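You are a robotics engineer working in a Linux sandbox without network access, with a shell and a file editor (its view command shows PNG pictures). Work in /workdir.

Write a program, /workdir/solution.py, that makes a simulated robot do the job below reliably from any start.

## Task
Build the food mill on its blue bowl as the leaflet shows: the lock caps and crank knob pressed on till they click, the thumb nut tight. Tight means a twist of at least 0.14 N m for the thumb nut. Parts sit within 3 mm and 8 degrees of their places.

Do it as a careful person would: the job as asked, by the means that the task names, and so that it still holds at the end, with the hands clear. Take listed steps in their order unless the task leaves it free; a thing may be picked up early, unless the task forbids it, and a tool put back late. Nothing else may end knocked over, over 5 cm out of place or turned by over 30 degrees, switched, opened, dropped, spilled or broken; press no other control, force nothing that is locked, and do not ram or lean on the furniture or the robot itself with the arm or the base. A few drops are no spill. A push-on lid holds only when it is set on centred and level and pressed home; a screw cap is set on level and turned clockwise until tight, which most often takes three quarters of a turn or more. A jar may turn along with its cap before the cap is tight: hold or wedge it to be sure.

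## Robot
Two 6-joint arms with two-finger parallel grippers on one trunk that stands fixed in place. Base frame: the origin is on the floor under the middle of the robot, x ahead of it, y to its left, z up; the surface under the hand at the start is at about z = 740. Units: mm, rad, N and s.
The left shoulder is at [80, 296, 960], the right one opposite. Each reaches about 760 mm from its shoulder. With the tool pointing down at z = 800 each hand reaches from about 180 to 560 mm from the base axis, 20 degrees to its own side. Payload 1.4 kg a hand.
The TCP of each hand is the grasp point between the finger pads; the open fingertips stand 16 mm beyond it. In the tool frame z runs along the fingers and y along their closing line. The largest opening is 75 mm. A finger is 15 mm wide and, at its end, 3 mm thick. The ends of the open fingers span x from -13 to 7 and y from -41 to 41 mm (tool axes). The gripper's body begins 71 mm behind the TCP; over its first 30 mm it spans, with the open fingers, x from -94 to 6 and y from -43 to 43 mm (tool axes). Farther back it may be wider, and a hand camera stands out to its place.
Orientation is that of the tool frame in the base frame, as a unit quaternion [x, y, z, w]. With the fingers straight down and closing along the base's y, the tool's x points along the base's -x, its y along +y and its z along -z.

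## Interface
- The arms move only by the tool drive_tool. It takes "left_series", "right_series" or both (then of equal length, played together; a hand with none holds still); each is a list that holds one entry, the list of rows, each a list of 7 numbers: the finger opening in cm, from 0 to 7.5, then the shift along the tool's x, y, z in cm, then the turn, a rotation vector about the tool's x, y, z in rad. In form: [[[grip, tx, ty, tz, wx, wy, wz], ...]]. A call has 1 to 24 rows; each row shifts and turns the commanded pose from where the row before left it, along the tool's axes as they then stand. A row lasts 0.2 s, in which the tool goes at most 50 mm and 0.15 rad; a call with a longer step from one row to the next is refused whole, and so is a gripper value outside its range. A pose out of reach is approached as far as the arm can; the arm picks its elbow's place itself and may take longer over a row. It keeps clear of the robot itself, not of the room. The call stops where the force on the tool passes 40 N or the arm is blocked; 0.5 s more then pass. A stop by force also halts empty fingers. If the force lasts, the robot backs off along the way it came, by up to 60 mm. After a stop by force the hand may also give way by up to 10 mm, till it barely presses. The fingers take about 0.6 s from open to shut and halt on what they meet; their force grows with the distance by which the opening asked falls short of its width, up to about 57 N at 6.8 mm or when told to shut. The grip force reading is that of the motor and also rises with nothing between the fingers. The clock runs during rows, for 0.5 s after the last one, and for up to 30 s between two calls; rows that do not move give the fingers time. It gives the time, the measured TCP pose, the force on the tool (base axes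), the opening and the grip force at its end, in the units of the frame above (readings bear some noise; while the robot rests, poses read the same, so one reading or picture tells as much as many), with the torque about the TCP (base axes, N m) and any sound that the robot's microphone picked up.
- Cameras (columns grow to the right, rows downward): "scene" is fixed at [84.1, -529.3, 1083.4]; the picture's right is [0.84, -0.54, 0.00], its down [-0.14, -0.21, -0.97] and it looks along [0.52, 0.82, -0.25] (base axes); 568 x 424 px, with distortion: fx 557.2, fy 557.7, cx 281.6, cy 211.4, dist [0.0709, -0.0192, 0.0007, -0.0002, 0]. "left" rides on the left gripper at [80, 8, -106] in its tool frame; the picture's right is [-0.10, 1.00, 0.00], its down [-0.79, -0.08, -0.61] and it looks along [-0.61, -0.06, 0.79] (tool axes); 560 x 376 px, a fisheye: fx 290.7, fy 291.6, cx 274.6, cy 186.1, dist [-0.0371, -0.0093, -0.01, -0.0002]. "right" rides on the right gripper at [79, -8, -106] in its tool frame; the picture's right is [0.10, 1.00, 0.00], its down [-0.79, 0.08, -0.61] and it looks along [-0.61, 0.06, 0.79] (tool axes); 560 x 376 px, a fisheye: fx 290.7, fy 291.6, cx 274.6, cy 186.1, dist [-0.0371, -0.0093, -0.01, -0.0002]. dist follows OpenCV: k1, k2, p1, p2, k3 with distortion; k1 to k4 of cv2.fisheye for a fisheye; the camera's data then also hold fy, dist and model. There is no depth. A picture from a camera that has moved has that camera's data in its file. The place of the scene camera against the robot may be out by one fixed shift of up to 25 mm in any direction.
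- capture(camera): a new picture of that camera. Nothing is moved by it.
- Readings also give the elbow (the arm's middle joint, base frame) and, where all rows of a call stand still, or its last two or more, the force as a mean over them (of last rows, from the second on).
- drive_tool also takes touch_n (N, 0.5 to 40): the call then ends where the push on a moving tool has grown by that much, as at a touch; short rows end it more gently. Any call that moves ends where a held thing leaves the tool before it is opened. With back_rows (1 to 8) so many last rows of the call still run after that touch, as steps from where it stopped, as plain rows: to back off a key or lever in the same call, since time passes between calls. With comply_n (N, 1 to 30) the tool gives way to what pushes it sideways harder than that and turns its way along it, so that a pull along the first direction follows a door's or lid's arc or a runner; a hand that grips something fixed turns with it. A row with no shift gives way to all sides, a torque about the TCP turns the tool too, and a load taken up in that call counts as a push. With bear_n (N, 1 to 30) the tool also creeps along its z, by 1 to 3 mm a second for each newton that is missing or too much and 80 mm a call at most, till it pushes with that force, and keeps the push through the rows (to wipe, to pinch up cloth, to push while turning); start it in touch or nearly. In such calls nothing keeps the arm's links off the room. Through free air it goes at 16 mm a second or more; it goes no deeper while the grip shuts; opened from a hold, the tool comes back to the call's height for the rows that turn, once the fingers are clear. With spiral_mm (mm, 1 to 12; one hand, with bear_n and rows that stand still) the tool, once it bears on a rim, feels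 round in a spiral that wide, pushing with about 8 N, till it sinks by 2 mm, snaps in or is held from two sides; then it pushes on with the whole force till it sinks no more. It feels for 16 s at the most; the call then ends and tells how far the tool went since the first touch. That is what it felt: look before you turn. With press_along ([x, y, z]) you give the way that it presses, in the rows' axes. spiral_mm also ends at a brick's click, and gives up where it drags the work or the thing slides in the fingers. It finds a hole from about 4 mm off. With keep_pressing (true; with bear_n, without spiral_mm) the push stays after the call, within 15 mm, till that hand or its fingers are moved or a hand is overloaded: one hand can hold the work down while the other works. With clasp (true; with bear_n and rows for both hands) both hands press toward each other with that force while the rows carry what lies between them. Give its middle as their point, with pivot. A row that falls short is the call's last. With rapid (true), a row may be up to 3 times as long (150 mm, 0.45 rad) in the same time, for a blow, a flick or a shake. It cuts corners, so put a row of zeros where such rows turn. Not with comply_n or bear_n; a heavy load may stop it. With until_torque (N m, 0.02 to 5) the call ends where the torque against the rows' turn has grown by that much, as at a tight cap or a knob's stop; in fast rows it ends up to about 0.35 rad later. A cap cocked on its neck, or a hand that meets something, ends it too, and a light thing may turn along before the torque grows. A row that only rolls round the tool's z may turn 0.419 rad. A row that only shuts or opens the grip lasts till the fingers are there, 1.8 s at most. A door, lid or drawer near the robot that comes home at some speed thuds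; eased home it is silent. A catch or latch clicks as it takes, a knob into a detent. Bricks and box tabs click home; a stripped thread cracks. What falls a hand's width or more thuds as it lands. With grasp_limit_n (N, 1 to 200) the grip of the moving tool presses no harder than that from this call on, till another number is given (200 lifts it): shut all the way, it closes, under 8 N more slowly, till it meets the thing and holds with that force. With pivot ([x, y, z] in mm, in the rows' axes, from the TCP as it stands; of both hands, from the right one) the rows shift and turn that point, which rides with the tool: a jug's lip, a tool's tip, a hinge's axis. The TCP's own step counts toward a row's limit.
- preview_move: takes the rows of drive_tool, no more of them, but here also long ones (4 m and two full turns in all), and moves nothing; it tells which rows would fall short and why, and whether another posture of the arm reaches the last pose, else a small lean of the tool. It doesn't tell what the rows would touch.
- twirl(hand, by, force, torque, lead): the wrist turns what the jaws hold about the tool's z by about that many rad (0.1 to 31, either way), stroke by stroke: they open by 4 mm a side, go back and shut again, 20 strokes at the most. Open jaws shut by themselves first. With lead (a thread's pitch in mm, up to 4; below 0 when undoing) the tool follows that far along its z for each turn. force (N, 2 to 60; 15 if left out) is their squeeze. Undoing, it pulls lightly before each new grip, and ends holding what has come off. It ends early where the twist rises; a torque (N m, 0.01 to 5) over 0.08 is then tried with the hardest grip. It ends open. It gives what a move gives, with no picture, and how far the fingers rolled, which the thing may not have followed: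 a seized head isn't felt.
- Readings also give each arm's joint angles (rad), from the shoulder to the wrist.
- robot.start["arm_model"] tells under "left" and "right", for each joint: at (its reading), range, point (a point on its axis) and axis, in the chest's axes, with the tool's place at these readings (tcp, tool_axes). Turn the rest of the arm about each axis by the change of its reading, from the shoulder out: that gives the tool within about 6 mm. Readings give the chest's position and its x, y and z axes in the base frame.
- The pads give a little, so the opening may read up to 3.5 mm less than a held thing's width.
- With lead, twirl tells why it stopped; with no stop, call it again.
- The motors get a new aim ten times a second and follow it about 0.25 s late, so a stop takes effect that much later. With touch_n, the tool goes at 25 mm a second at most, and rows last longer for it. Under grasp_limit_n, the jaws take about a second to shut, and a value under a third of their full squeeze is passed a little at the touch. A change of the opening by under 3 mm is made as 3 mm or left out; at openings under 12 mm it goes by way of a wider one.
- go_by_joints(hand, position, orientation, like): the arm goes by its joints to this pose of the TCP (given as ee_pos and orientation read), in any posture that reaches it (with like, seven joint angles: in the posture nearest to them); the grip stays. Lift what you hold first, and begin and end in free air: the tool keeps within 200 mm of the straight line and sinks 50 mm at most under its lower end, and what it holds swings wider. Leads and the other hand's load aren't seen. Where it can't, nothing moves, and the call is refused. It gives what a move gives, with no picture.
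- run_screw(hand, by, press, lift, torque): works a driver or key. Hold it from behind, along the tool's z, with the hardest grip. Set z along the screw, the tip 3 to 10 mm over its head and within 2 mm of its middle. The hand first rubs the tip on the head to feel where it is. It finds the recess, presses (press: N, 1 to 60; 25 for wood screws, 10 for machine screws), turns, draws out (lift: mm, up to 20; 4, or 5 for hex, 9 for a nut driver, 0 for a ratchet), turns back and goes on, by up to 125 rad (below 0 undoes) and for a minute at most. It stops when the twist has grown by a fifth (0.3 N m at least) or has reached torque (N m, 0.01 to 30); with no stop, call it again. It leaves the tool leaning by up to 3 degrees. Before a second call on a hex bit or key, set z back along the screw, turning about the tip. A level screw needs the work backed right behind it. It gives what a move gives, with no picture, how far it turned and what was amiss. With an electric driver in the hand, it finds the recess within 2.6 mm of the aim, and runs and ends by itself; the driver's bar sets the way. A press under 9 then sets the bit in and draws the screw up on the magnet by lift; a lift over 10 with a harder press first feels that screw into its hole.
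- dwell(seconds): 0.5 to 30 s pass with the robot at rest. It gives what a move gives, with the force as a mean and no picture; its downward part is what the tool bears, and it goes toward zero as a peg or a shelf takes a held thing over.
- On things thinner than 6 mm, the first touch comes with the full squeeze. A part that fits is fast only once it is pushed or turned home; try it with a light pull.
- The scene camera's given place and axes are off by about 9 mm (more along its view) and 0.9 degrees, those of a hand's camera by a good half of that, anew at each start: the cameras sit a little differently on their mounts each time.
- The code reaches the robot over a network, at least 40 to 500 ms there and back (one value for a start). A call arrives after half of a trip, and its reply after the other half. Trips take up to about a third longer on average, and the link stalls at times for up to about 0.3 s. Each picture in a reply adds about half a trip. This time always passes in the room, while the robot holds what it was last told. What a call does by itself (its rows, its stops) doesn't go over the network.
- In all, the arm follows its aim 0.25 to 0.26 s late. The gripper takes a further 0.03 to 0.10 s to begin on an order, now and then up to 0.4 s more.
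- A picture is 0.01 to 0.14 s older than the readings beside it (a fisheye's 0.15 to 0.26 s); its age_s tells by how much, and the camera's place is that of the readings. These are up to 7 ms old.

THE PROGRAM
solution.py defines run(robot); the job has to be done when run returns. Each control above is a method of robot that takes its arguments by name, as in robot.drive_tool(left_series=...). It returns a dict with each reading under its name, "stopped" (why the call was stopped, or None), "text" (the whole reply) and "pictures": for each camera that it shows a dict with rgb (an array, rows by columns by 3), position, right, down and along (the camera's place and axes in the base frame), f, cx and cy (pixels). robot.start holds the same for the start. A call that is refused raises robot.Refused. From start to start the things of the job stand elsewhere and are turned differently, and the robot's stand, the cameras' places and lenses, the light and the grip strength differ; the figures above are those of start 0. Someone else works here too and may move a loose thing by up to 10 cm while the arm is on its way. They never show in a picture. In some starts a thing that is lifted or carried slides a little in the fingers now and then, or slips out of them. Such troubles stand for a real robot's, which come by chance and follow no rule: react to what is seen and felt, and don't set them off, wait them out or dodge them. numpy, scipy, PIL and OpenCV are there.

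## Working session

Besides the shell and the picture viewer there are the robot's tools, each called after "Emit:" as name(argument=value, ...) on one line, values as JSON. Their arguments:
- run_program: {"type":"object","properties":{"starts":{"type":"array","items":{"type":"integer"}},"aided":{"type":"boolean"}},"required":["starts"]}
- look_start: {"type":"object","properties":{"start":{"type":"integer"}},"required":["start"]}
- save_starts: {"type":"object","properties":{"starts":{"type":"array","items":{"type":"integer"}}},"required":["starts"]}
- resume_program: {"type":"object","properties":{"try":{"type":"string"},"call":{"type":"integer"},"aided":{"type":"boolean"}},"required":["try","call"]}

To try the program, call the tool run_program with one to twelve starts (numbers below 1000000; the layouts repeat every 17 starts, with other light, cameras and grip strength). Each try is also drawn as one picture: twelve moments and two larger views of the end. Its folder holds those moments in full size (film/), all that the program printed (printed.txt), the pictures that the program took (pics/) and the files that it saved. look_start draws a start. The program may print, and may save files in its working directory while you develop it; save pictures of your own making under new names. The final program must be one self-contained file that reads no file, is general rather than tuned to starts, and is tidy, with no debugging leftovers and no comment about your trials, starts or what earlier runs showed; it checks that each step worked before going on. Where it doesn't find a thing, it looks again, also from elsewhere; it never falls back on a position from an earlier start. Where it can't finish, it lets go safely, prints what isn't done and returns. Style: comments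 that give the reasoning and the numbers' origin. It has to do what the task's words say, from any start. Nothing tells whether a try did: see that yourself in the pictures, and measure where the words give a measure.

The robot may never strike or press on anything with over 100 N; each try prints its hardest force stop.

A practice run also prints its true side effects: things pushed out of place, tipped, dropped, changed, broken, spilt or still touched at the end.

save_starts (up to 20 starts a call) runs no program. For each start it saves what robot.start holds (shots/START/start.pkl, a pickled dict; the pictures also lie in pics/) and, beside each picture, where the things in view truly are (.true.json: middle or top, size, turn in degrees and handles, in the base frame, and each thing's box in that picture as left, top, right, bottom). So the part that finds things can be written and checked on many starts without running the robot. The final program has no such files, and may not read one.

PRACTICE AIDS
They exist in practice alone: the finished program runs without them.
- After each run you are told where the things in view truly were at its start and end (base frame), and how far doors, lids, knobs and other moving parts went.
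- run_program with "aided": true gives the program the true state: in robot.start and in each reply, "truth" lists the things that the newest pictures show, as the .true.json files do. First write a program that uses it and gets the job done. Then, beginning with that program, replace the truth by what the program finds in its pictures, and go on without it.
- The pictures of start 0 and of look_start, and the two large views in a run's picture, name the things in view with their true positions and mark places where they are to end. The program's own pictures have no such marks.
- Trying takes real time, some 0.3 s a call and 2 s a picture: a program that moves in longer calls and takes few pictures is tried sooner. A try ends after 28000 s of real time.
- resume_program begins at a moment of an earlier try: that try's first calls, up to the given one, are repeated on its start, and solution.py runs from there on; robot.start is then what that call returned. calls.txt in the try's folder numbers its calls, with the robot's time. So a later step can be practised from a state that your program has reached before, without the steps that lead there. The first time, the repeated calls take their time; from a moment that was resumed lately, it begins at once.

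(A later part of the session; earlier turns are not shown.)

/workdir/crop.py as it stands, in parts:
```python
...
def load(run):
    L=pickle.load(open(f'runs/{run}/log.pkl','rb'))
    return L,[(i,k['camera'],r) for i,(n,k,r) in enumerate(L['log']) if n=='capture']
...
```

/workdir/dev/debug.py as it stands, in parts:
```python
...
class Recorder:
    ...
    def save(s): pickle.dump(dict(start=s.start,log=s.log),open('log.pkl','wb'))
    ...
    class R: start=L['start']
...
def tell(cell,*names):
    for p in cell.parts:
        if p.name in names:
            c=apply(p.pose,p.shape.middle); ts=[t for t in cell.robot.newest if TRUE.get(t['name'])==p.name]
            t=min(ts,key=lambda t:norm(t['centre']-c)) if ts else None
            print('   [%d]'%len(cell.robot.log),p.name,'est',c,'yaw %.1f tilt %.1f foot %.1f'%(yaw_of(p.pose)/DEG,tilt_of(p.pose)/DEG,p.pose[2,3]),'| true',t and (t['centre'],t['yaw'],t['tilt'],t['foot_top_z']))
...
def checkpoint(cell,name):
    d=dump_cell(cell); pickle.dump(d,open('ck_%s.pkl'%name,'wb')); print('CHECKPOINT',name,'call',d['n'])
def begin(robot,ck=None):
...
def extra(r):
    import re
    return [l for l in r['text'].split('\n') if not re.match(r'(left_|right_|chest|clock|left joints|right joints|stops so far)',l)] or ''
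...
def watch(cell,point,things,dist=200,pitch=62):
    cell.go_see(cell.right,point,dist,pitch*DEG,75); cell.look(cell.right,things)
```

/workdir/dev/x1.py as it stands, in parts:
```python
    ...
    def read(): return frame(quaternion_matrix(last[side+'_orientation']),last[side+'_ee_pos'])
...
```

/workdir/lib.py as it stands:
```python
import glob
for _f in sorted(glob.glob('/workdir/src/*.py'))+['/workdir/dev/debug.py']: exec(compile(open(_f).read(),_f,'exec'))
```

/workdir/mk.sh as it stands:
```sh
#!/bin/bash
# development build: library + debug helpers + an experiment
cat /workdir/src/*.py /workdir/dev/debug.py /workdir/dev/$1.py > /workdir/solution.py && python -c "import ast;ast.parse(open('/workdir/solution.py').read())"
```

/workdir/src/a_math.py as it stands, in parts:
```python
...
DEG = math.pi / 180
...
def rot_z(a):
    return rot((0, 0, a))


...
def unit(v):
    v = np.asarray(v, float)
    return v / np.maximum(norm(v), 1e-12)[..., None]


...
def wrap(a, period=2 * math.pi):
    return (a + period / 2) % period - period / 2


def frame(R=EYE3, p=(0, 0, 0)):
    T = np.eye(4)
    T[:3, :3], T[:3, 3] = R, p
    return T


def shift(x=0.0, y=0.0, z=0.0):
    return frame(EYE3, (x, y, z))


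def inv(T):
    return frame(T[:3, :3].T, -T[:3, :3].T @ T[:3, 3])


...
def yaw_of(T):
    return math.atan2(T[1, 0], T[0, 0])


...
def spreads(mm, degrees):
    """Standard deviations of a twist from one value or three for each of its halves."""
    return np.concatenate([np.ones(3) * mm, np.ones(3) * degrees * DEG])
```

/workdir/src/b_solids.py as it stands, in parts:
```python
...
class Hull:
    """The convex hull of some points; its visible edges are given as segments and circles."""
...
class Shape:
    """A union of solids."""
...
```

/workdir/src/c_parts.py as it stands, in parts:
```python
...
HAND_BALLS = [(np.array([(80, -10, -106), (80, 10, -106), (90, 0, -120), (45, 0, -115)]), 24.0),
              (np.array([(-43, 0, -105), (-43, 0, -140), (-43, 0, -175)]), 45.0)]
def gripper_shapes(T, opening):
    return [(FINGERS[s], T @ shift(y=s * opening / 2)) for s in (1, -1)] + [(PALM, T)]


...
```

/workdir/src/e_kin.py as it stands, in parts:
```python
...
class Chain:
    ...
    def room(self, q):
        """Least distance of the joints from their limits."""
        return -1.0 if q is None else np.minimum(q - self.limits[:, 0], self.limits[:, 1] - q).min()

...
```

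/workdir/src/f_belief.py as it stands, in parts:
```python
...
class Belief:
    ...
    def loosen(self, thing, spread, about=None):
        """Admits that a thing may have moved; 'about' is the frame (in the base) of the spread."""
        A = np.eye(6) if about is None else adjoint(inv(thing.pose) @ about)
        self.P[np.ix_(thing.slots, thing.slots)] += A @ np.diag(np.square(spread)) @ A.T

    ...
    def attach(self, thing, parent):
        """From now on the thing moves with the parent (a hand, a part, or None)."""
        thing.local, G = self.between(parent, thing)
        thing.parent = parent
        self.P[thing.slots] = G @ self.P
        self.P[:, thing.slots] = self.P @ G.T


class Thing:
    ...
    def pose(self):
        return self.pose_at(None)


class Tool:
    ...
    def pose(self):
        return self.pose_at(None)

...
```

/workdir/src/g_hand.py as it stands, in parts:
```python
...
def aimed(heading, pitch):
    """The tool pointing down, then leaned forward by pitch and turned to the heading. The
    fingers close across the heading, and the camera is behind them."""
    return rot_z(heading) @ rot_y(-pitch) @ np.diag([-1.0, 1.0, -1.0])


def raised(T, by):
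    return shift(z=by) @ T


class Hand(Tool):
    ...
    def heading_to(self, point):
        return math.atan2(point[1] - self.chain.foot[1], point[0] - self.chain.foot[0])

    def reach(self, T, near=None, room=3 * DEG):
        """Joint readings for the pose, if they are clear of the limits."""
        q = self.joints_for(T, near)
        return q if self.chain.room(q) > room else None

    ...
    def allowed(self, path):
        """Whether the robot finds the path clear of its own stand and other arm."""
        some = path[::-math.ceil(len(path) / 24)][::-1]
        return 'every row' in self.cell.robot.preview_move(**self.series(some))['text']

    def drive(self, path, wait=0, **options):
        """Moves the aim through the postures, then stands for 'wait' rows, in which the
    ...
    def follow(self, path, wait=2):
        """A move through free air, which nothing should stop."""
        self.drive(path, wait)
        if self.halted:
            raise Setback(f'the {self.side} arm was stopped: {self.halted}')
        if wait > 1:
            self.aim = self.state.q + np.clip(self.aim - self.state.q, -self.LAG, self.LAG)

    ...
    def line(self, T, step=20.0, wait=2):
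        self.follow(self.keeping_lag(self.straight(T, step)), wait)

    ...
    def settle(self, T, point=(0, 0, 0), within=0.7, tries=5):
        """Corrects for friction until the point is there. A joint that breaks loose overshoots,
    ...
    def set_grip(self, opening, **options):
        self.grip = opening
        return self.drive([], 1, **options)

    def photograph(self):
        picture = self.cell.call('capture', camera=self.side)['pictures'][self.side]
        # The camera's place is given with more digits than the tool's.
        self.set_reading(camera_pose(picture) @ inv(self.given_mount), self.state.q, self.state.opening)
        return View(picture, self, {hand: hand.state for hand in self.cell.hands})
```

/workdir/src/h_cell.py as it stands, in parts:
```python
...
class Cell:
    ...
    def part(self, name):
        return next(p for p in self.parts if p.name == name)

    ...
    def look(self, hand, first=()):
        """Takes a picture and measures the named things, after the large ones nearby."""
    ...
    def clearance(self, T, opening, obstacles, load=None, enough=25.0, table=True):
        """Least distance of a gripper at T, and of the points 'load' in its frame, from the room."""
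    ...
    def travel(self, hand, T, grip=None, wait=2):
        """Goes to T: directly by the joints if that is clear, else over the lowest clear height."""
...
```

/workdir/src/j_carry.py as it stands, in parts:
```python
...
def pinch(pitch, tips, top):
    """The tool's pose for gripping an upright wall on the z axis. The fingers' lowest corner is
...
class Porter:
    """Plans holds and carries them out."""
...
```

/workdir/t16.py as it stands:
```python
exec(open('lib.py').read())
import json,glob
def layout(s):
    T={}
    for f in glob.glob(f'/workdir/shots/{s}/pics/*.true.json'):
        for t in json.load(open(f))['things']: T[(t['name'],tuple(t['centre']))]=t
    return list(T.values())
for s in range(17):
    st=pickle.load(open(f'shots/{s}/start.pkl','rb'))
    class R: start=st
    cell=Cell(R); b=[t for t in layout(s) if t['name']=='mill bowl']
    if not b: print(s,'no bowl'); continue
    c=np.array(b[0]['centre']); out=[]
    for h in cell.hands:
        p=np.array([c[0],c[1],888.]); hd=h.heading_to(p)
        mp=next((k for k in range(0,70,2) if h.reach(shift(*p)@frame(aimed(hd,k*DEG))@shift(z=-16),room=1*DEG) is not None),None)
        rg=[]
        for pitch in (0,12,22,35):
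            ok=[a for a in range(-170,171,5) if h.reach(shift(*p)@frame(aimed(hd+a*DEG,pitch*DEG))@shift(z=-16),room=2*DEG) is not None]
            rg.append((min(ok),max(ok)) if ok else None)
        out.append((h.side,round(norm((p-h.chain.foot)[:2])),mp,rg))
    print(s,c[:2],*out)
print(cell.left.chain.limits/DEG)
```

Emit:
resume_program(try="013_start0", call=452, aided=true)

```text
start 0: the program ran to its end; ended at 558 s after 40 calls; force stops 0; side effects: mill nut is still touched; picture: runs/014_start0/film.png
truly, at the start (base frame, mm): mill bowl middle [525.0, 252.0, 771.0], turned -91.0 degrees; mill hopper middle [553.0, 457.0, 786.0], turned -79.0 degrees; sieve disc middle [614.0, -77.0, 754.0], turned -123.0 degrees; mill rotor middle [570.0, 109.0, 790.0], turned -51.0 degrees; rotor spring middle [348.0, 419.0, 750.0], turned 7.0 degrees; spring collar middle [342.0, 238.0, 745.0], turned -31.0 degrees; mill bridge middle [449.0, -15.0, 745.0], turned 49.0 degrees; mill crank middle [382.0, 536.0, 753.0], turned 162.0 degrees; lock cap middle [413.0, 94.0, 748.0], turned 126.0 degrees; lock cap middle [384.0, 294.0, 748.0], turned 119.0 degrees; thumb nut middle [409.0, 190.0, 751.0], turned 179.0 degrees; crank knob middle [300.0, 105.0, 751.0], turned -149.0 degrees; red tin lid middle [324.0, -165.0, 746.0], turned -91.0 degrees; annatto tin middle [409.0, -166.0, 764.0], turned -91.0 degrees; orange tin lid middle [322.0, -245.0, 746.0], turned -91.0 degrees; thyme tin middle [407.0, -246.0, 764.0], turned -91.0 degrees
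truly, at the end (base frame, mm): mill bowl middle [526.0, 253.0, 771.0], turned -92.0 degrees; mill hopper middle [527.0, 253.0, 830.0], turned -173.0 degrees; sieve disc middle [527.0, 252.0, 801.0], turned -54.0 degrees; mill rotor middle [527.0, 252.0, 840.0], turned -38.0 degrees; rotor spring middle [528.0, 252.0, 834.0], turned -14.0 degrees; spring collar middle [528.0, 252.0, 849.0], turned -38.0 degrees; mill bridge middle [527.0, 252.0, 860.0], turned 7.0 degrees; mill crank middle [508.0, 267.0, 879.0], turned 142.0 degrees; lock cap middle [454.0, 244.0, 873.0], turned 142.0 degrees; lock cap middle [599.0, 262.0, 873.0], turned 82.0 degrees; thumb nut middle [528.0, 252.0, 896.0], turned 157.0 degrees; crank knob middle [300.0, 105.0, 751.0], turned -149.0 degrees; leaflet middle [774.0, 249.0, 873.0], turned -91.0 degrees; annatto tin middle [409.0, -166.0, 764.0], turned -91.0 degrees
nut plan 4.9 pitch 38.000000000000014
  pick miss [-0.58  0.64 -0.75]
  opening 25.3 width 26.5
  in hand 0.865777313709259 0.7241379310344828 [-0.13 -0.03  0.05 -0.78  1.55 -0.03]
   [20] nut est [526.38 250.97 901.95] yaw 156.9 tilt 0.2 foot 891.2 | true ([526.0, 252.0, 902.0], 157.0, 2, [890.0, 913.0])
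   [20] rotor est [527.38 251.82 839.29] yaw -38.2 tilt 0.3 foot 789.8 | true ([528.0, 253.0, 840.0], -38.0, 0, [790.0, 889.0])
   [20] crank est [508.65 266.67 879.48] yaw 141.1 tilt 8.3 foot 870.1 | true ([509.0, 269.0, 879.0], 142.0, 8, [861.0, 897.0])
CHECKPOINT nut_over call 484
  lower 10 at [-0.2   0.18 11.82] F [-0.02  0.1   0.93] lag [ 1.16 -1.67 -3.06] 
  lower 8 at [-1.59 -0.06  8.52] F [-0.63  0.2   1.07] lag [-0.2  -1.15 -3.59] 
  lower 6 at [-1.06 -1.3   7.53] F [-3.29  0.06  1.18] lag [-1.64 -1.92 -5.1 ] 
  lower 4 at [-1.73 -1.03  7.73] F [-1.92 -0.07  7.78] lag [-0.  0.  0.] ["stopped in row 3 (left hand): the force on the tool changed by as much as was asked; the commanded pose now lies on the row's line, as far along as the tool got"]
  lower 2 at [-1.5  -1.57  7.53] F [-2.07  0.65  7.1 ] lag [-0. -0.  0.] ["stopped in row 4 (left hand): the force on the tool changed by as much as was asked; the commanded pose now lies on the row's line, as far along as the tool got"]
  lower 0 at [-1.62 -1.18  7.44] F [-1.2  0.   3. ] lag [-0.  0.  0.] ["stopped in row 3 (left hand): the force on the tool changed by as much as was asked; the commanded pose now lies on the row's line, as far along as the tool got"]
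  lower -2 at [-1.77 -0.67  7.45] F [-3.3  1.1  0. ] lag [-0.  0.  0.] ["stopped in row 3 (left hand): the force on the tool changed by as much as was asked; the commanded pose now lies on the row's line, as far along as the tool got"]
   [28] rotor est [527.43 251.83 839.32] yaw -38.2 tilt 0.3 foot 789.8 | true ([527.0, 252.0, 840.0], -38.0, 0, [790.0, 890.0])
   [28] crank est [508.73 266.66 879.6 ] yaw 141.1 tilt 8.2 foot 870.2 | true ([508.0, 267.0, 879.0], 142.0, 8, [862.0, 897.0])
   [28] nut est [527.44 251.24 896.45] yaw 156.9 tilt 0.5 foot 885.7 | true ([528.0, 252.0, 896.0], 157.0, 0, [885.0, 908.0])
CHECKPOINT nut_down call 492
```

```bash
cd /workdir; cat > dev/x6.py <<'E'
def about(point,a): return shift(*point)@frame(rot_z(a))@shift(*-point)
def arc(hand,T0,point,a0,a1,dz0=0,dz1=0,step=6*DEG):
    n=math.ceil(abs(a1-a0)/step); q=hand.state.q; path=[]
    for i in range(1,n+1):
        q=hand.reach(raised(about(point,a0+(a1-a0)*i/n)@T0,dz0+(dz1-dz0)*i/n),q,1*DEG); assert q is not None,i
        path.append(q)
    return path
def run(robot):
    cell=begin(robot,'/workdir/runs/014_start0/ck_nut_down.pkl'); P=Porter(cell); L,R=cell.hands; B=cell.belief
    try:
        bowl,hop,disc,rotor,spring,collar,bridge,crank,nut,knob=[cell.part(n) for n in('bowl','hopper','disc','rotor','spring','collar','bridge','crank','nut','knob')]
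        watch(cell,nut.pose[:3,3],[crank,nut],dist=280,pitch=66)
        grip=inv(nut.local); c=nut.pose[:3,3].copy(); T0=L.pose
        print('aside',wrap(yaw_of(T0)+math.pi-L.heading_to(c))/DEG)
        a=0
        for k in range(4):
            for b in ((-25,-50) if k==0 else (0,-50)):
                path=arc(L,T0,c,a,b*DEG,-2-k*.3,-2-k*.3); a=b*DEG; print(L.allowed(path))
                r=L.drive(path,2); print(' stroke',k,b,'F',L.force,'T',L.torque,'z',nut.pose[:3,3],r['clock'],extra(r))
                R.photograph(); tell(cell,'rotor','crank','nut')
            L.set_grip(36); L.drive([],1)
            R.photograph(); tell(cell,'rotor','crank','nut')
            L.follow(arc(L,T0,c,a,40*DEG)); a=40*DEG
            L.settle(about(c,a)@T0,(0,0,12),1.0); L.set_grip(0,grasp_limit_n=30); L.drive([],1)
        R.photograph(); tell(cell,'rotor','crank','nut')
    finally: cell.robot.save()
E
./mk.sh x6
```

```text
(no output)
```

Emit:
resume_program(try="014_start0", call=492, aided=true)

```text
start 0: the program ran to its end; ended at 623 s after 55 calls; force stops 0; side effects: mill nut is still touched; picture: runs/015_start0/film.png
truly, at the start (base frame, mm): mill bowl middle [525.0, 252.0, 771.0], turned -91.0 degrees; mill hopper middle [553.0, 457.0, 786.0], turned -79.0 degrees; sieve disc middle [614.0, -77.0, 754.0], turned -123.0 degrees; mill rotor middle [570.0, 109.0, 790.0], turned -51.0 degrees; rotor spring middle [348.0, 419.0, 750.0], turned 7.0 degrees; spring collar middle [342.0, 238.0, 745.0], turned -31.0 degrees; mill bridge middle [449.0, -15.0, 745.0], turned 49.0 degrees; mill crank middle [382.0, 536.0, 753.0], turned 162.0 degrees; lock cap middle [413.0, 94.0, 748.0], turned 126.0 degrees; lock cap middle [384.0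, 294.0, 748.0], turned 119.0 degrees; thumb nut middle [409.0, 190.0, 751.0], turned 179.0 degrees; crank knob middle [300.0, 105.0, 751.0], turned -149.0 degrees; red tin lid middle [324.0, -165.0, 746.0], turned -91.0 degrees; annatto tin middle [409.0, -166.0, 764.0], turned -91.0 degrees; orange tin lid middle [322.0, -245.0, 746.0], turned -91.0 degrees; thyme tin middle [407.0, -246.0, 764.0], turned -91.0 degrees
truly, at the end (base frame, mm): mill bowl middle [526.0, 253.0, 771.0], turned -92.0 degrees; mill hopper middle [527.0, 253.0, 830.0], turned -174.0 degrees; sieve disc middle [528.0, 253.0, 801.0], turned -58.0 degrees; mill rotor middle [529.0, 253.0, 840.0], turned -47.0 degrees; rotor spring middle [529.0, 253.0, 834.0], turned -23.0 degrees; spring collar middle [529.0, 253.0, 849.0], turned -46.0 degrees; mill bridge middle [528.0, 253.0, 860.0], turned 6.0 degrees; mill crank middle [512.0, 271.0, 879.0], turned 133.0 degrees; lock cap middle [455.0, 245.0, 873.0], turned 142.0 degrees; lock cap middle [600.0, 261.0, 873.0], turned 82.0 degrees; thumb nut middle [529.0, 253.0, 895.0], turned -159.0 degrees; crank knob middle [300.0, 105.0, 751.0], turned -149.0 degrees; leaflet middle [774.0, 249.0, 873.0], turned -91.0 degrees; annatto tin middle [409.0, -166.0, 764.0], turned -91.0 degrees; spice deck middle [548.0, -233.0, 755.0], turned -76.0 degrees
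886.11] 598.5 
   [28] rotor est [527.14 251.59 839.41] yaw -38.3 tilt 0.4 foot 789.9 | true ([528.0, 253.0, 840.0], -46.0, 0, [790.0, 890.0])
   [28] crank est [508.5  266.43 879.74] yaw 141.1 tilt 8.2 foot 870.4 | true ([511.0, 271.0, 879.0], 133.0, 8, [861.0, 897.0])
   [28] nut est [528.03 253.04 896.86] yaw 107.8 tilt 0.1 foot 886.1 | true ([528.0, 253.0, 896.0], -70.0, 0, [884.0, 907.0])
   [31] rotor est [527.14 251.59 839.41] yaw -38.3 tilt 0.4 foot 789.9 | true ([528.0, 253.0, 840.0], -46.0, 0, [790.0, 889.0])
   [31] crank est [508.5  266.43 879.74] yaw 141.1 tilt 8.2 foot 870.4 | true ([512.0, 271.0, 879.0], 134.0, 8, [861.0, 896.0])
   [31] nut est [527.38 252.77 895.07] yaw 107.5 tilt 0.4 foot 884.3 | true ([528.0, 253.0, 896.0], -70.0, 0, [884.0, 907.0])
True
 stroke 3 0 F [-3.04  0.38  5.16] T [-0.09 -0.08  0.05] z [527.27 253.79 886.37] 610.0 
   [36] rotor est [527.14 251.59 839.41] yaw -38.3 tilt 0.4 foot 789.9 | true ([529.0, 253.0, 840.0], -47.0, 0, [790.0, 889.0])
   [36] crank est [508.5  266.43 879.74] yaw 141.1 tilt 8.2 foot 870.4 | true ([512.0, 271.0, 879.0], 133.0, 8, [861.0, 897.0])
   [36] nut est [527.27 253.79 897.12] yaw 158.0 tilt 0.0 foot 886.4 | true ([529.0, 253.0, 895.0], -109.0, 0, [884.0, 907.0])
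True
 stroke 3 -50 F [-4.46  0.2   2.93] T [ 0.02 -0.02  0.05] z [528.1  253.28 886.51] 613.5 
   [38] rotor est [527.14 251.59 839.41] yaw -38.3 tilt 0.4 foot 789.9 | true ([529.0, 253.0, 840.0], -47.0, 0, [790.0, 889.0])
   [38] crank est [508.5  266.43 879.74] yaw 141.1 tilt 8.2 foot 870.4 | true ([512.0, 271.0, 879.0], 133.0, 8, [861.0, 897.0])
   [38] nut est [528.15 253.31 897.26] yaw 107.6 tilt 0.3 foot 886.5 | true ([529.0, 253.0, 895.0], -159.0, 0, [884.0, 907.0])
   [41] rotor est [527.14 251.59 839.41] yaw -38.3 tilt 0.4 foot 789.9 | true ([529.0, 253.0, 840.0], -47.0, 0, [790.0, 889.0])
   [41] crank est [508.5  266.43 879.74] yaw 141.1 tilt 8.2 foot 870.4 | true ([512.0, 272.0, 879.0], 133.0, 8, [861.0, 896.0])
   [41] nut est [526.26 252.95 895.38] yaw 107.4 tilt 0.5 foot 884.6 | true ([529.0, 253.0, 895.0], -159.0, 0, [884.0, 907.0])
   [45] rotor est [527.14 251.59 839.41] yaw -38.3 tilt 0.4 foot 789.9 | true ([529.0, 253.0, 840.0], -47.0, 0, [790.0, 889.0])
   [45] crank est [508.5  266.43 879.74] yaw 141.1 tilt 8.2 foot 870.4 | true ([512.0, 271.0, 879.0], 133.0, 8, [861.0, 897.0])
   [45] nut est [527.17 251.62 898.19] yaw -163.7 tilt 0.3 foot 887.4 | true ([529.0, 253.0, 895.0], -159.0, 0, [884.0, 907.0])
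```

```bash
cd /workdir; grep -v "crank est" runs/015_start0/printed.txt | cut -c1-220 | head -50
```

```text
aside -1.7303193434988966
True
 stroke 0 -25 F [-4.27 -0.11  1.75] T [-0.01 -0.1   0.05] z [528.3  253.36 885.7 ] 563.1 
   [4] rotor est [527.14 251.59 839.41] yaw -38.3 tilt 0.4 foot 789.9 | true ([528.0, 253.0, 840.0], -42.0, 1, [790.0, 890.0])
   [4] nut est [528.32 253.36 896.45] yaw 132.8 tilt 0.1 foot 885.7 | true ([529.0, 253.0, 896.0], 133.0, 1, [885.0, 908.0])
True
 stroke 0 -50 F [-4.24 -0.06  1.69] T [ 0.04 -0.08  0.07] z [528.52 253.46 885.6 ] 565.7 
   [6] rotor est [527.14 251.59 839.41] yaw -38.3 tilt 0.4 foot 789.9 | true ([528.0, 253.0, 840.0], -42.0, 0, [790.0, 890.0])
   [6] nut est [528.52 253.5  896.35] yaw 107.7 tilt 0.2 foot 885.6 | true ([528.0, 253.0, 896.0], 108.0, 0, [885.0, 907.0])
   [9] rotor est [527.14 251.59 839.41] yaw -38.3 tilt 0.4 foot 789.9 | true ([528.0, 254.0, 840.0], -42.0, 0, [790.0, 889.0])
   [9] nut est [527.81 252.74 895.87] yaw 107.5 tilt 0.3 foot 885.1 | true ([528.0, 254.0, 896.0], 108.0, 0, [885.0, 907.0])
True
 stroke 1 0 F [-2.3  -0.07  1.17] T [-0.01 -0.08  0.04] z [526.71 254.92 884.39] 580.1 
   [16] rotor est [527.14 251.59 839.41] yaw -38.3 tilt 0.4 foot 789.9 | true ([528.0, 254.0, 840.0], -44.0, 0, [790.0, 890.0])
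   [16] nut est [526.77 254.86 895.14] yaw 157.9 tilt 0.4 foot 884.4 | true ([528.0, 254.0, 896.0], 69.0, 0, [885.0, 907.0])
True
 stroke 1 -50 F [-3.4  -0.1   0.63] T [ 0.02 -0.04  0.04] z [527.94 254.78 884.43] 583.5 
   [18] rotor est [527.14 251.59 839.41] yaw -38.3 tilt 0.4 foot 789.9 | true ([528.0, 254.0, 840.0], -46.0, 0, [790.0, 890.0])
   [18] nut est [528.   254.7  895.18] yaw 107.7 tilt 0.5 foot 884.4 | true ([528.0, 253.0, 896.0], 19.0, 0, [885.0, 907.0])
   [21] rotor est [527.14 251.59 839.41] yaw -38.3 tilt 0.4 foot 789.9 | true ([528.0, 254.0, 840.0], -46.0, 0, [790.0, 889.0])
   [21] nut est [528.09 254.07 895.38] yaw 107.5 tilt 0.5 foot 884.6 | true ([528.0, 254.0, 896.0], 19.0, 0, [885.0, 907.0])
True
 stroke 2 0 F [-0.57  0.05  5.98] T [-0.04  0.03  0.1 ] z [527.26 253.9  886.07] 595.1 
   [26] rotor est [527.14 251.59 839.41] yaw -38.3 tilt 0.4 foot 789.9 | true ([529.0, 253.0, 840.0], -46.0, 0, [790.0, 889.0])
   [26] nut est [527.31 253.89 896.82] yaw 158.0 tilt 0.2 foot 886.1 | true ([529.0, 253.0, 896.0], -20.0, 0, [884.0, 907.0])
True
 stroke 2 -50 F [-4.21  0.4   3.47] T [0.04 0.12 0.1 ] z [528.03 253.02 886.11] 598.5 
   [28] rotor est [527.14 251.59 839.41] yaw -38.3 tilt 0.4 foot 789.9 | true ([528.0, 253.0, 840.0], -46.0, 0, [790.0, 890.0])
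   [28] nut est [528.03 253.04 896.86] yaw 107.8 tilt 0.1 foot 886.1 | true ([528.0, 253.0, 896.0], -70.0, 0, [884.0, 907.0])
   [31] rotor est [527.14 251.59 839.41] yaw -38.3 tilt 0.4 foot 789.9 | true ([528.0, 253.0, 840.0], -46.0, 0, [790.0, 889.0])
   [31] nut est [527.38 252.77 895.07] yaw 107.5 tilt 0.4 foot 884.3 | true ([528.0, 253.0, 896.0], -70.0, 0, [884.0, 907.0])
True
 stroke 3 0 F [-3.04  0.38  5.16] T [-0.09 -0.08  0.05] z [527.27 253.79 886.37] 610.0 
   [36] rotor est [527.14 251.59 839.41] yaw -38.3 tilt 0.4 foot 789.9 | true ([529.0, 253.0, 840.0], -47.0, 0, [790.0, 889.0])
   [36] nut est [527.27 253.79 897.12] yaw 158.0 tilt 0.0 foot 886.4 | true ([529.0, 253.0, 895.0], -109.0, 0, [884.0, 907.0])
True
 stroke 3 -50 F [-4.46  0.2   2.93] T [ 0.02 -0.02  0.05] z [528.1  253.28 886.51] 613.5 
   [38] rotor est [527.14 251.59 839.41] yaw -38.3 tilt 0.4 foot 789.9 | true ([529.0, 253.0, 840.0], -47.0, 0, [790.0, 889.0])
   [38] nut est [528.15 253.31 897.26] yaw 107.6 tilt 0.3 foot 886.5 | true ([529.0, 253.0, 895.0], -159.0, 0, [884.0, 907.0])
   [41] rotor est [527.14 251.59 839.41] yaw -38.3 tilt 0.4 foot 789.9 | true ([529.0, 253.0, 840.0], -47.0, 0, [790.0, 889.0])
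   [41] nut est [526.26 252.95 895.38] yaw 107.4 tilt 0.5 foot 884.6 | true ([529.0, 253.0, 895.0], -159.0, 0, [884.0, 907.0])
   [45] rotor est [527.14 251.59 839.41] yaw -38.3 tilt 0.4 foot 789.9 | true ([529.0, 253.0, 840.0], -47.0, 0, [790.0, 889.0])
   [45] nut est [527.17 251.62 898.19] yaw -163.7 tilt 0.3 foot 887.4 | true ([529.0, 253.0, 895.0], -159.0, 0, [884.0, 907.0])
```

```bash
cd /workdir; cat > t17.py <<'E'
exec(open('t16.py').read().split('for s in range')[0])
def about(point,a): return shift(*point)@frame(rot_z(a))@shift(*-point)
def hand_obst(T,opening):
    o=[(s,inv(P)) for s,P in gripper_shapes(T,opening)]
    o+=[(Shape(Hull(np.vstack([c+r*np.array(v) for c in C for v in unit([v for v in itertools.product((-1,0,1),repeat=3) if any(v)])]))),inv(T)) for C,r in HAND_BALLS]
    return o
for s in (0,2,4,10):
    st=pickle.load(open(f'shots/{s}/start.pkl','rb'))
    class R_: start=st
    cell=Cell(R_); L,R=cell.hands; b=[t for t in layout(s) if t['name']=='mill bowl']
    c=np.array(b[0]['centre']); c[2]=0
    print('layout',s,c,'L head',L.heading_to(c)/DEG,'R head',R.heading_to(c)/DEG)
    for lp in (22,30):
      T0=shift(*c)@shift(z=878)@frame(rot_z(L.heading_to(c)))@pinch(lp*DEG,11,21.5)
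      for roll in (0,90,-90):
        for pitch in (70,80,90):
            out=[]
            for da in (0,20,40):
                h=R.heading_to(c)+da*DEG
                T=shift(*c)@frame(rot_z(h))@shift(-38,0,882)@frame(aimed(0,pitch*DEG)@rot_z(roll*DEG))@shift(z=-16)
                q=R.reach(T)
                if q is None: out.append('--'); continue
                o=hand_obst(T,0)
                ok=[a for a in range(-90,91,10) if L.reach(about(c,a*DEG)@T0) is not None and cell.clearance(about(c,a*DEG)@T0,36,o,table=False)>12]
                out.append((round(R.chain.room(q)/DEG),(min(ok),max(ok),len(ok)) if ok else None))
            print('  lp',lp,'roll',roll,'pitch',pitch,out)
E
python t17.py
```

```text
layout 0 [525. 252.   0.] L head -5.892270995247055 R head 49.88343402790963
  lp 22 roll 0 pitch 70 [(65, (-40, -20, 3)), (62, (-20, 0, 3)), (34, (0, 20, 3))]
  lp 22 roll 0 pitch 80 [(49, (-90, 0, 10)), (54, (-90, 20, 12)), (36, (-90, 40, 14))]
  lp 22 roll 0 pitch 90 [(31, (-90, 0, 10)), (35, (-90, 20, 12)), (34, (-90, 40, 14))]
  lp 22 roll 90 pitch 70 [(30, (-90, 20, 12)), (40, (-90, 40, 14)), '--']
  lp 22 roll 90 pitch 80 [(29, (-90, 30, 13)), (34, (-90, 50, 15)), '--']
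  lp 22 roll 90 pitch 90 ['--', '--', '--']
  lp 22 roll -90 pitch 70 ['--', '--', '--']
  lp 22 roll -90 pitch 80 ['--', '--', '--']
  lp 22 roll -90 pitch 90 [(26, (-90, 90, 19)), (26, (-90, 90, 19)), (28, (-90, 90, 19))]
  lp 30 roll 0 pitch 70 [(65, (-50, -30, 3)), (62, (-90, -10, 4)), (34, (-90, 10, 6))]
  lp 30 roll 0 pitch 80 [(49, (-90, 0, 10)), (54, (-90, 20, 12)), (36, (-90, 40, 14))]
  lp 30 roll 0 pitch 90 [(31, (-90, 0, 10)), (35, (-90, 20, 12)), (34, (-90, 40, 14))]
  lp 30 roll 90 pitch 70 [(30, (-90, 0, 10)), (40, (-90, 20, 12)), '--']
  lp 30 roll 90 pitch 80 [(29, (-90, 30, 13)), (34, (-90, 50, 15)), '--']
  lp 30 roll 90 pitch 90 ['--', '--', '--']
  lp 30 roll -90 pitch 70 ['--', '--', '--']
  lp 30 roll -90 pitch 80 ['--', '--', '--']
  lp 30 roll -90 pitch 90 [(26, (-90, 90, 10)), (26, (-90, 10, 11)), (28, (-90, 30, 13))]
layout 2 [560. 146.   0.] L head -17.09467785134901 R head 41.740030347420216
  lp 22 roll 0 pitch 70 [(60, (-40, -10, 4)), (62, (-20, 10, 4)), (39, (0, 30, 4))]
  lp 22 roll 0 pitch 80 [(40, (-60, 0, 7)), (45, (-60, 20, 9)), (34, (-60, 40, 11))]
  lp 22 roll 0 pitch 90 [(21, (-60, 0, 7)), (25, (-60, 20, 9)), (32, (-60, 40, 11))]
  lp 22 roll 90 pitch 70 [(30, (-60, 30, 10)), (41, (-60, 50, 12)), (36, (-60, 60, 13))]
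  lp 22 roll 90 pitch 80 [(29, (-60, 30, 10)), (35, (-60, 50, 12)), (31, (-60, 60, 13))]
  lp 22 roll 90 pitch 90 ['--', '--', '--']
  lp 22 roll -90 pitch 70 ['--', '--', '--']
  lp 22 roll -90 pitch 80 ['--', '--', '--']
  lp 22 roll -90 pitch 90 [(16, (-60, 60, 13)), (15, (-60, 60, 13)), (22, (-60, 60, 13))]
  lp 30 roll 0 pitch 70 [(60, (-50, -30, 3)), (62, (-30, -10, 3)), (39, (-70, 10, 4))]
  lp 30 roll 0 pitch 80 [(40, (-70, 0, 8)), (45, (-70, 20, 10)), (34, (-70, 40, 12))]
  lp 30 roll 0 pitch 90 [(21, (-70, 10, 9)), (25, (-70, 30, 11)), (32, (-70, 50, 13))]
  lp 30 roll 90 pitch 70 [(30, (-70, 10, 9)), (41, (-70, 30, 11)), (36, (-70, 50, 13))]
  lp 30 roll 90 pitch 80 [(29, (-70, 30, 11)), (35, (-70, 50, 13)), (31, (-70, 70, 15))]
  lp 30 roll 90 pitch 90 ['--', '--', '--']
  lp 30 roll -90 pitch 70 ['--', '--', '--']
  lp 30 roll -90 pitch 80 ['--', '--', '--']
  lp 30 roll -90 pitch 90 [(16, (-70, 0, 8)), (15, (-70, 20, 10)), (22, (-70, 40, 12))]
layout 4 [561. 208.   0.] L head -10.381298470428115 R head 45.40304500598012
  lp 22 roll 0 pitch 70 [(67, (-40, -20, 3)), (63, (-20, 0, 3)), (40, (0, 20, 3))]
  lp 22 roll 0 pitch 80 [(47, (-70, 0, 8)), (52, (-70, 20, 10)), (35, (-70, 40, 12))]
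  lp 22 roll 0 pitch 90 [(29, (-70, 0, 8)), (33, (-70, 20, 10)), (33, (-70, 40, 12))]
  lp 22 roll 90 pitch 70 [(30, (-70, 20, 10)), (40, (-70, 40, 12)), '--']
  lp 22 roll 90 pitch 80 [(29, (-70, 30, 11)), (34, (-70, 50, 13)), (28, (-70, 70, 15))]
  lp 22 roll 90 pitch 90 ['--', '--', '--']
  lp 22 roll -90 pitch 70 ['--', '--', '--']
  lp 22 roll -90 pitch 80 ['--', '--', '--']
  lp 22 roll -90 pitch 90 [(25, (-70, 70, 15)), (24, (-70, 70, 15)), (28, (-70, 70, 15))]
  lp 30 roll 0 pitch 70 [(67, (-50, -30, 3)), (63, (-30, -10, 3)), (40, (-70, 10, 4))]
  lp 30 roll 0 pitch 80 [(47, (-70, 0, 8)), (52, (-70, 20, 10)), (35, (-70, 40, 12))]
  lp 30 roll 0 pitch 90 [(29, (-70, 0, 8)), (33, (-70, 20, 10)), (33, (-70, 40, 12))]
  lp 30 roll 90 pitch 70 [(30, (-70, 0, 8)), (40, (-70, 20, 10)), '--']
  lp 30 roll 90 pitch 80 [(29, (-70, 30, 11)), (34, (-70, 50, 13)), (28, (-70, 70, 15))]
  lp 30 roll 90 pitch 90 ['--', '--', '--']
  lp 30 roll -90 pitch 70 ['--', '--', '--']
  lp 30 roll -90 pitch 80 ['--', '--', '--']
  lp 30 roll -90 pitch 90 [(25, (-70, -10, 7)), (24, (-70, 10, 9)), (28, (-70, 30, 11))]
layout 10 [464.  70.   0.] L head -29.663868750508072 R head 42.477034342667494
  lp 22 roll 0 pitch 70 [(44, (-30, 0, 4)), (49, (-10, 20, 4)), (36, (10, 40, 4))]
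  lp 22 roll 0 pitch 80 [(22, (-90, 10, 11)), (27, (-90, 30, 13)), (30, (-90, 50, 15))]
  lp 22 roll 0 pitch 90 ['--', (4, (-90, 40, 14)), (13, (-90, 60, 16))]
  lp 22 roll 90 pitch 70 [(31, (-90, 40, 14)), (43, (-90, 60, 16)), (32, (-90, 80, 18))]
  lp 22 roll 90 pitch 80 [(12, (-90, 40, 14)), (22, (-90, 60, 16)), (27, (-90, 80, 18))]
  lp 22 roll 90 pitch 90 ['--', '--', '--']
  lp 22 roll -90 pitch 70 ['--', '--', '--']
  lp 22 roll -90 pitch 80 ['--', '--', '--']
  lp 22 roll -90 pitch 90 ['--', '--', '--']
  lp 30 roll 0 pitch 70 [(44, (-30, -10, 3)), (49, (-90, 10, 5)), (36, (-80, 30, 6))]
  lp 30 roll 0 pitch 80 [(22, (-90, 10, 11)), (27, (-90, 30, 13)), (30, (-90, 50, 15))]
  lp 30 roll 0 pitch 90 ['--', (4, (-90, 40, 14)), (13, (-90, 60, 16))]
  lp 30 roll 90 pitch 70 [(31, (-90, 20, 12)), (43, (-90, 40, 14)), (32, (-90, 60, 16))]
  lp 30 roll 90 pitch 80 [(12, (-90, 40, 14)), (22, (-90, 60, 16)), (27, (-90, 80, 18))]
  lp 30 roll 90 pitch 90 ['--', '--', '--']
  lp 30 roll -90 pitch 70 ['--', '--', '--']
  lp 30 roll -90 pitch 80 ['--', '--', '--']
  lp 30 roll -90 pitch 90 ['--', '--', '--']
```

```bash
cd /workdir; cat > dev/x7.py <<'E'
def about(point,a): return shift(*point)@frame(rot_z(a))@shift(*-point)
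def arc(hand,F,a0,a1,step=6*DEG):
    n=math.ceil(abs(a1-a0)/step); q=hand.state.q; path=[]
    for i in range(1,n+1):
        q=hand.reach(F(a0+(a1-a0)*i/n),q,1*DEG); assert q is not None,i
        path.append(q)
    return path
def run(robot):
    cell=begin(robot,'/workdir/runs/014_start0/ck_nut_down.pkl'); P=Porter(cell); L,R=cell.hands; B=cell.belief
    try:
        bowl,hop,disc,rotor,spring,collar,bridge,crank,nut,knob=[cell.part(n) for n in('bowl','hopper','disc','rotor','spring','collar','bridge','crank','nut','knob')]
        c=nut.pose[:3,3].copy(); T0=L.pose
        h=R.heading_to(c)+30*DEG
        post=lambda r: shift(*rotor.pose[:2,3],0)@frame(rot_z(h))@shift(-r,0,878)@frame(aimed(0,80*DEG))@shift(z=-16)
        cell.travel(R,post(110),0); cell.look(R,[crank,nut]); R.line(post(36),10); R.settle(post(36),within=1.5); cell.look(R,[crank,nut]); tell(cell,'nut','crank')
        B.attach(nut,rotor); L.load=None
        rel=inv(shift(*nut.pose[:3,3]))@T0; turned=0
        F=lambda a: shift(*rotor.pose[:2,3],max(878,c[2]-turned/(2*math.pi))-1)@frame(rot_z(a))@rel
        hi=next(a for a in range(50,-1,-10) if L.allowed(arc(L,F,0,a*DEG+.01)))*DEG; lo=-80*DEG; print('hi',hi/DEG)
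        a=0
        for k in range(40):
            q0=L.pose; r=L.drive(arc(L,F,a,lo),1,until_torque=0.2); d=wrap(yaw_of(q0)-yaw_of(L.pose)); turned+=d; a=a-d
            print(' stroke',k,round(d/DEG),round(turned/DEG),'F',L.force,'T',L.torque,'FR',R.force,r['clock'],extra(r))
            if r['stopped'] or 'torque' in str(extra(r)): break
            L.set_grip(36); L.drive([],1)
            L.follow(arc(L,F,a,hi)); a=hi
            if k%4==3 or k>16:
                B.loosen(bowl,spreads((1,1,.01),(.01,.01,1))); v=cell.look(L,[]); t={t['name']:t for t in cell.robot.newest}; print('    ',rotor.pose[:2,3],[(t[n]['centre'],t[n]['yaw'],t[n]['foot_top_z']) for n in('thumb nut','mill crank') if n in t])
            L.settle(F(a),(0,0,12),1.5,2); L.set_grip(0,grasp_limit_n=200); L.drive([],1)
        R.photograph(); tell(cell,'rotor','crank','nut'); L.photograph()
        checkpoint(cell,'nut_tight')
    finally: cell.robot.save()
E
./mk.sh x7
```

```text
(no output)
```

Emit:
resume_program(try="014_start0", call=492, aided=true)

```text
start 0: the program ran to its end; ended at 1275 s after 319 calls; force stops 0; side effects: mill nut is still touched; picture: runs/016_start0/film.png
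truly, at the start (base frame, mm): mill bowl middle [525.0, 252.0, 771.0], turned -91.0 degrees; mill hopper middle [553.0, 457.0, 786.0], turned -79.0 degrees; sieve disc middle [614.0, -77.0, 754.0], turned -123.0 degrees; mill rotor middle [570.0, 109.0, 790.0], turned -51.0 degrees; rotor spring middle [348.0, 419.0, 750.0], turned 7.0 degrees; spring collar middle [342.0, 238.0, 745.0], turned -31.0 degrees; mill bridge middle [449.0, -15.0, 745.0], turned 49.0 degrees; mill crank middle [382.0, 536.0, 753.0], turned 162.0 degrees; lock cap middle [413.0, 94.0, 748.0], turned 126.0 degrees; lock cap middle [384.0, 294.0, 748.0], turned 119.0 degrees; thumb nut middle [409.0, 190.0, 751.0], turned 179.0 degrees; crank knob middle [300.0, 105.0, 751.0], turned -149.0 degrees; red tin lid middle [324.0, -165.0, 746.0], turned -91.0 degrees; annatto tin middle [409.0, -166.0, 764.0], turned -91.0 degrees; orange tin lid middle [322.0, -245.0, 746.0], turned -91.0 degrees; thyme tin middle [407.0, -246.0, 764.0], turned -91.0 degrees
truly, at the end (base frame, mm): mill bowl middle [531.0, 259.0, 771.0], turned -102.0 degrees; mill hopper middle [531.0, 260.0, 830.0], turned 157.0 degrees; sieve disc middle [530.0, 261.0, 801.0], turned -117.0 degrees; mill rotor middle [530.0, 261.0, 840.0], turned -11.0 degrees; rotor spring middle [530.0, 261.0, 834.0], turned 95.0 degrees; spring collar middle [530.0, 261.0, 849.0], turned 77.0 degrees; mill bridge middle [530.0, 260.0, 860.0], turned -23.0 degrees; mill crank middle [530.0, 237.0, 881.0], turned -89.0 degrees; lock cap middle [464.0, 289.0, 873.0], turned 112.0 degrees; lock cap middle [598.0, 231.0, 873.0], turned 52.0 degrees; thumb nut middle [530.0, 261.0, 890.0], turned -162.0 degrees; crank knob middle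 [300.0, 105.0, 751.0], turned -149.0 degrees; leaflet middle [774.0, 249.0, 873.0], turned -91.0 degrees; annatto tin middle [409.0, -166.0, 764.0], turned -91.0 degrees
, 881.0], -84.0, [867.0, 895.0])]
 stroke 30 128 3945 F [-3.2 -0.9 -0.3] T [0.02 0.06 0.1 ] FR [-0.7 -0.4  0.9] 1092.2 
     [526.91 254.92] [([527.0, 256.0, 890.0], -106.0, [879.0, 901.0]), ([529.0, 233.0, 881.0], -85.0, [867.0, 895.0])]
 stroke 31 129 4074 F [-3.7 -1.1 -1.1] T [ 0.03 -0.06  0.06] FR [ 0.3 -0.6 -0.3] 1110.8 
     [527.78 255.38] [([529.0, 257.0, 890.0], 126.0, [879.0, 901.0]), ([531.0, 234.0, 881.0], -86.0, [867.0, 895.0])]
 stroke 32 129 4203 F [-0.9  1.2  4.4] T [0.   0.12 0.1 ] FR [-0.1  0.5  0.1] 1130.4 
     [528.63 257.55] [([529.0, 259.0, 890.0], 0.0, [879.0, 901.0]), ([530.0, 236.0, 881.0], -89.0, [867.0, 895.0])]
 stroke 33 129 4332 F [-4.4 -1.2 -4.8] T [ 0.05 -0.01  0.03] FR [-0.6  0.6 -0.6] 1148.7 
     [528.36 257.59] [([529.0, 259.0, 890.0], -127.0, [879.0, 901.0]), ([530.0, 236.0, 881.0], -88.0, [867.0, 895.0])]
 stroke 34 129 4461 F [0.9 0.6 3.8] T [-0.03  0.01  0.06] FR [0.  1.1 0.1] 1168.3 
     [529.59 257.64] [([531.0, 259.0, 890.0], 107.0, [879.0, 901.0]), ([532.0, 235.0, 881.0], -87.0, [867.0, 895.0])]
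 stroke 35 129 4590 F [-3.6 -0.3 -2.5] T [ 0.01 -0.01  0.03] FR [-0.7 -0.4  0.4] 1186.4 
     [531.09 258.32] [([532.0, 260.0, 890.0], -21.0, [879.0, 901.0]), ([532.0, 237.0, 881.0], -90.0, [868.0, 895.0])]
 stroke 36 128 4718 F [-4.   0.1 -0.7] T [-0.02  0.05  0.09] FR [-1.5 -0.2  0.1] 1205.8 
     [530.29 258.35] [([532.0, 258.0, 890.0], -145.0, [879.0, 902.0]), ([531.0, 234.0, 881.0], -92.0, [867.0, 895.0])]
 stroke 37 128 4846 F [-3.  -1.6 -0.9] T [-0.12  0.08  0.1 ] FR [-0.6 -1.4  0.8] 1224.8 
     [529.81 258.33] [([530.0, 260.0, 890.0], 91.0, [879.0, 901.0]), ([531.0, 236.0, 881.0], -88.0, [868.0, 895.0])]
 stroke 38 129 4975 F [2.  0.8 4.2] T [0.09 0.03 0.04] FR [-0.6  0.2  0.8] 1242.2 
     [529.79 258.29] [([532.0, 261.0, 890.0], -36.0, [879.0, 901.0]), ([534.0, 238.0, 881.0], -86.0, [868.0, 895.0])]
 stroke 39 129 5104 F [-4.1 -0.7 -2.1] T [0.01 0.06 0.12] FR [-0.3  0.1  1.3] 1262.0 
     [529.44 259.03] [([530.0, 260.0, 890.0], -162.0, [879.0, 902.0]), ([530.0, 237.0, 881.0], -89.0, [868.0, 895.0])]
   [316] rotor est [529.77 258.55 840.07] yaw -41.6 tilt 0.7 foot 790.6 | true ([530.0, 261.0, 840.0], -11.0, 0, [790.0, 889.0])
   [316] crank est [512.14 273.89 879.81] yaw 137.8 tilt 8.2 foot 870.4 | true ([530.0, 237.0, 881.0], -89.0, 0, [868.0, 895.0])
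   [316] nut est [530.08 258.06 896.91] yaw 153.6 tilt 0.3 foot 886.2 | true ([530.0, 261.0, 890.0], -162.0, 0, [879.0, 901.0])
CHECKPOINT nut_tight call 811
```

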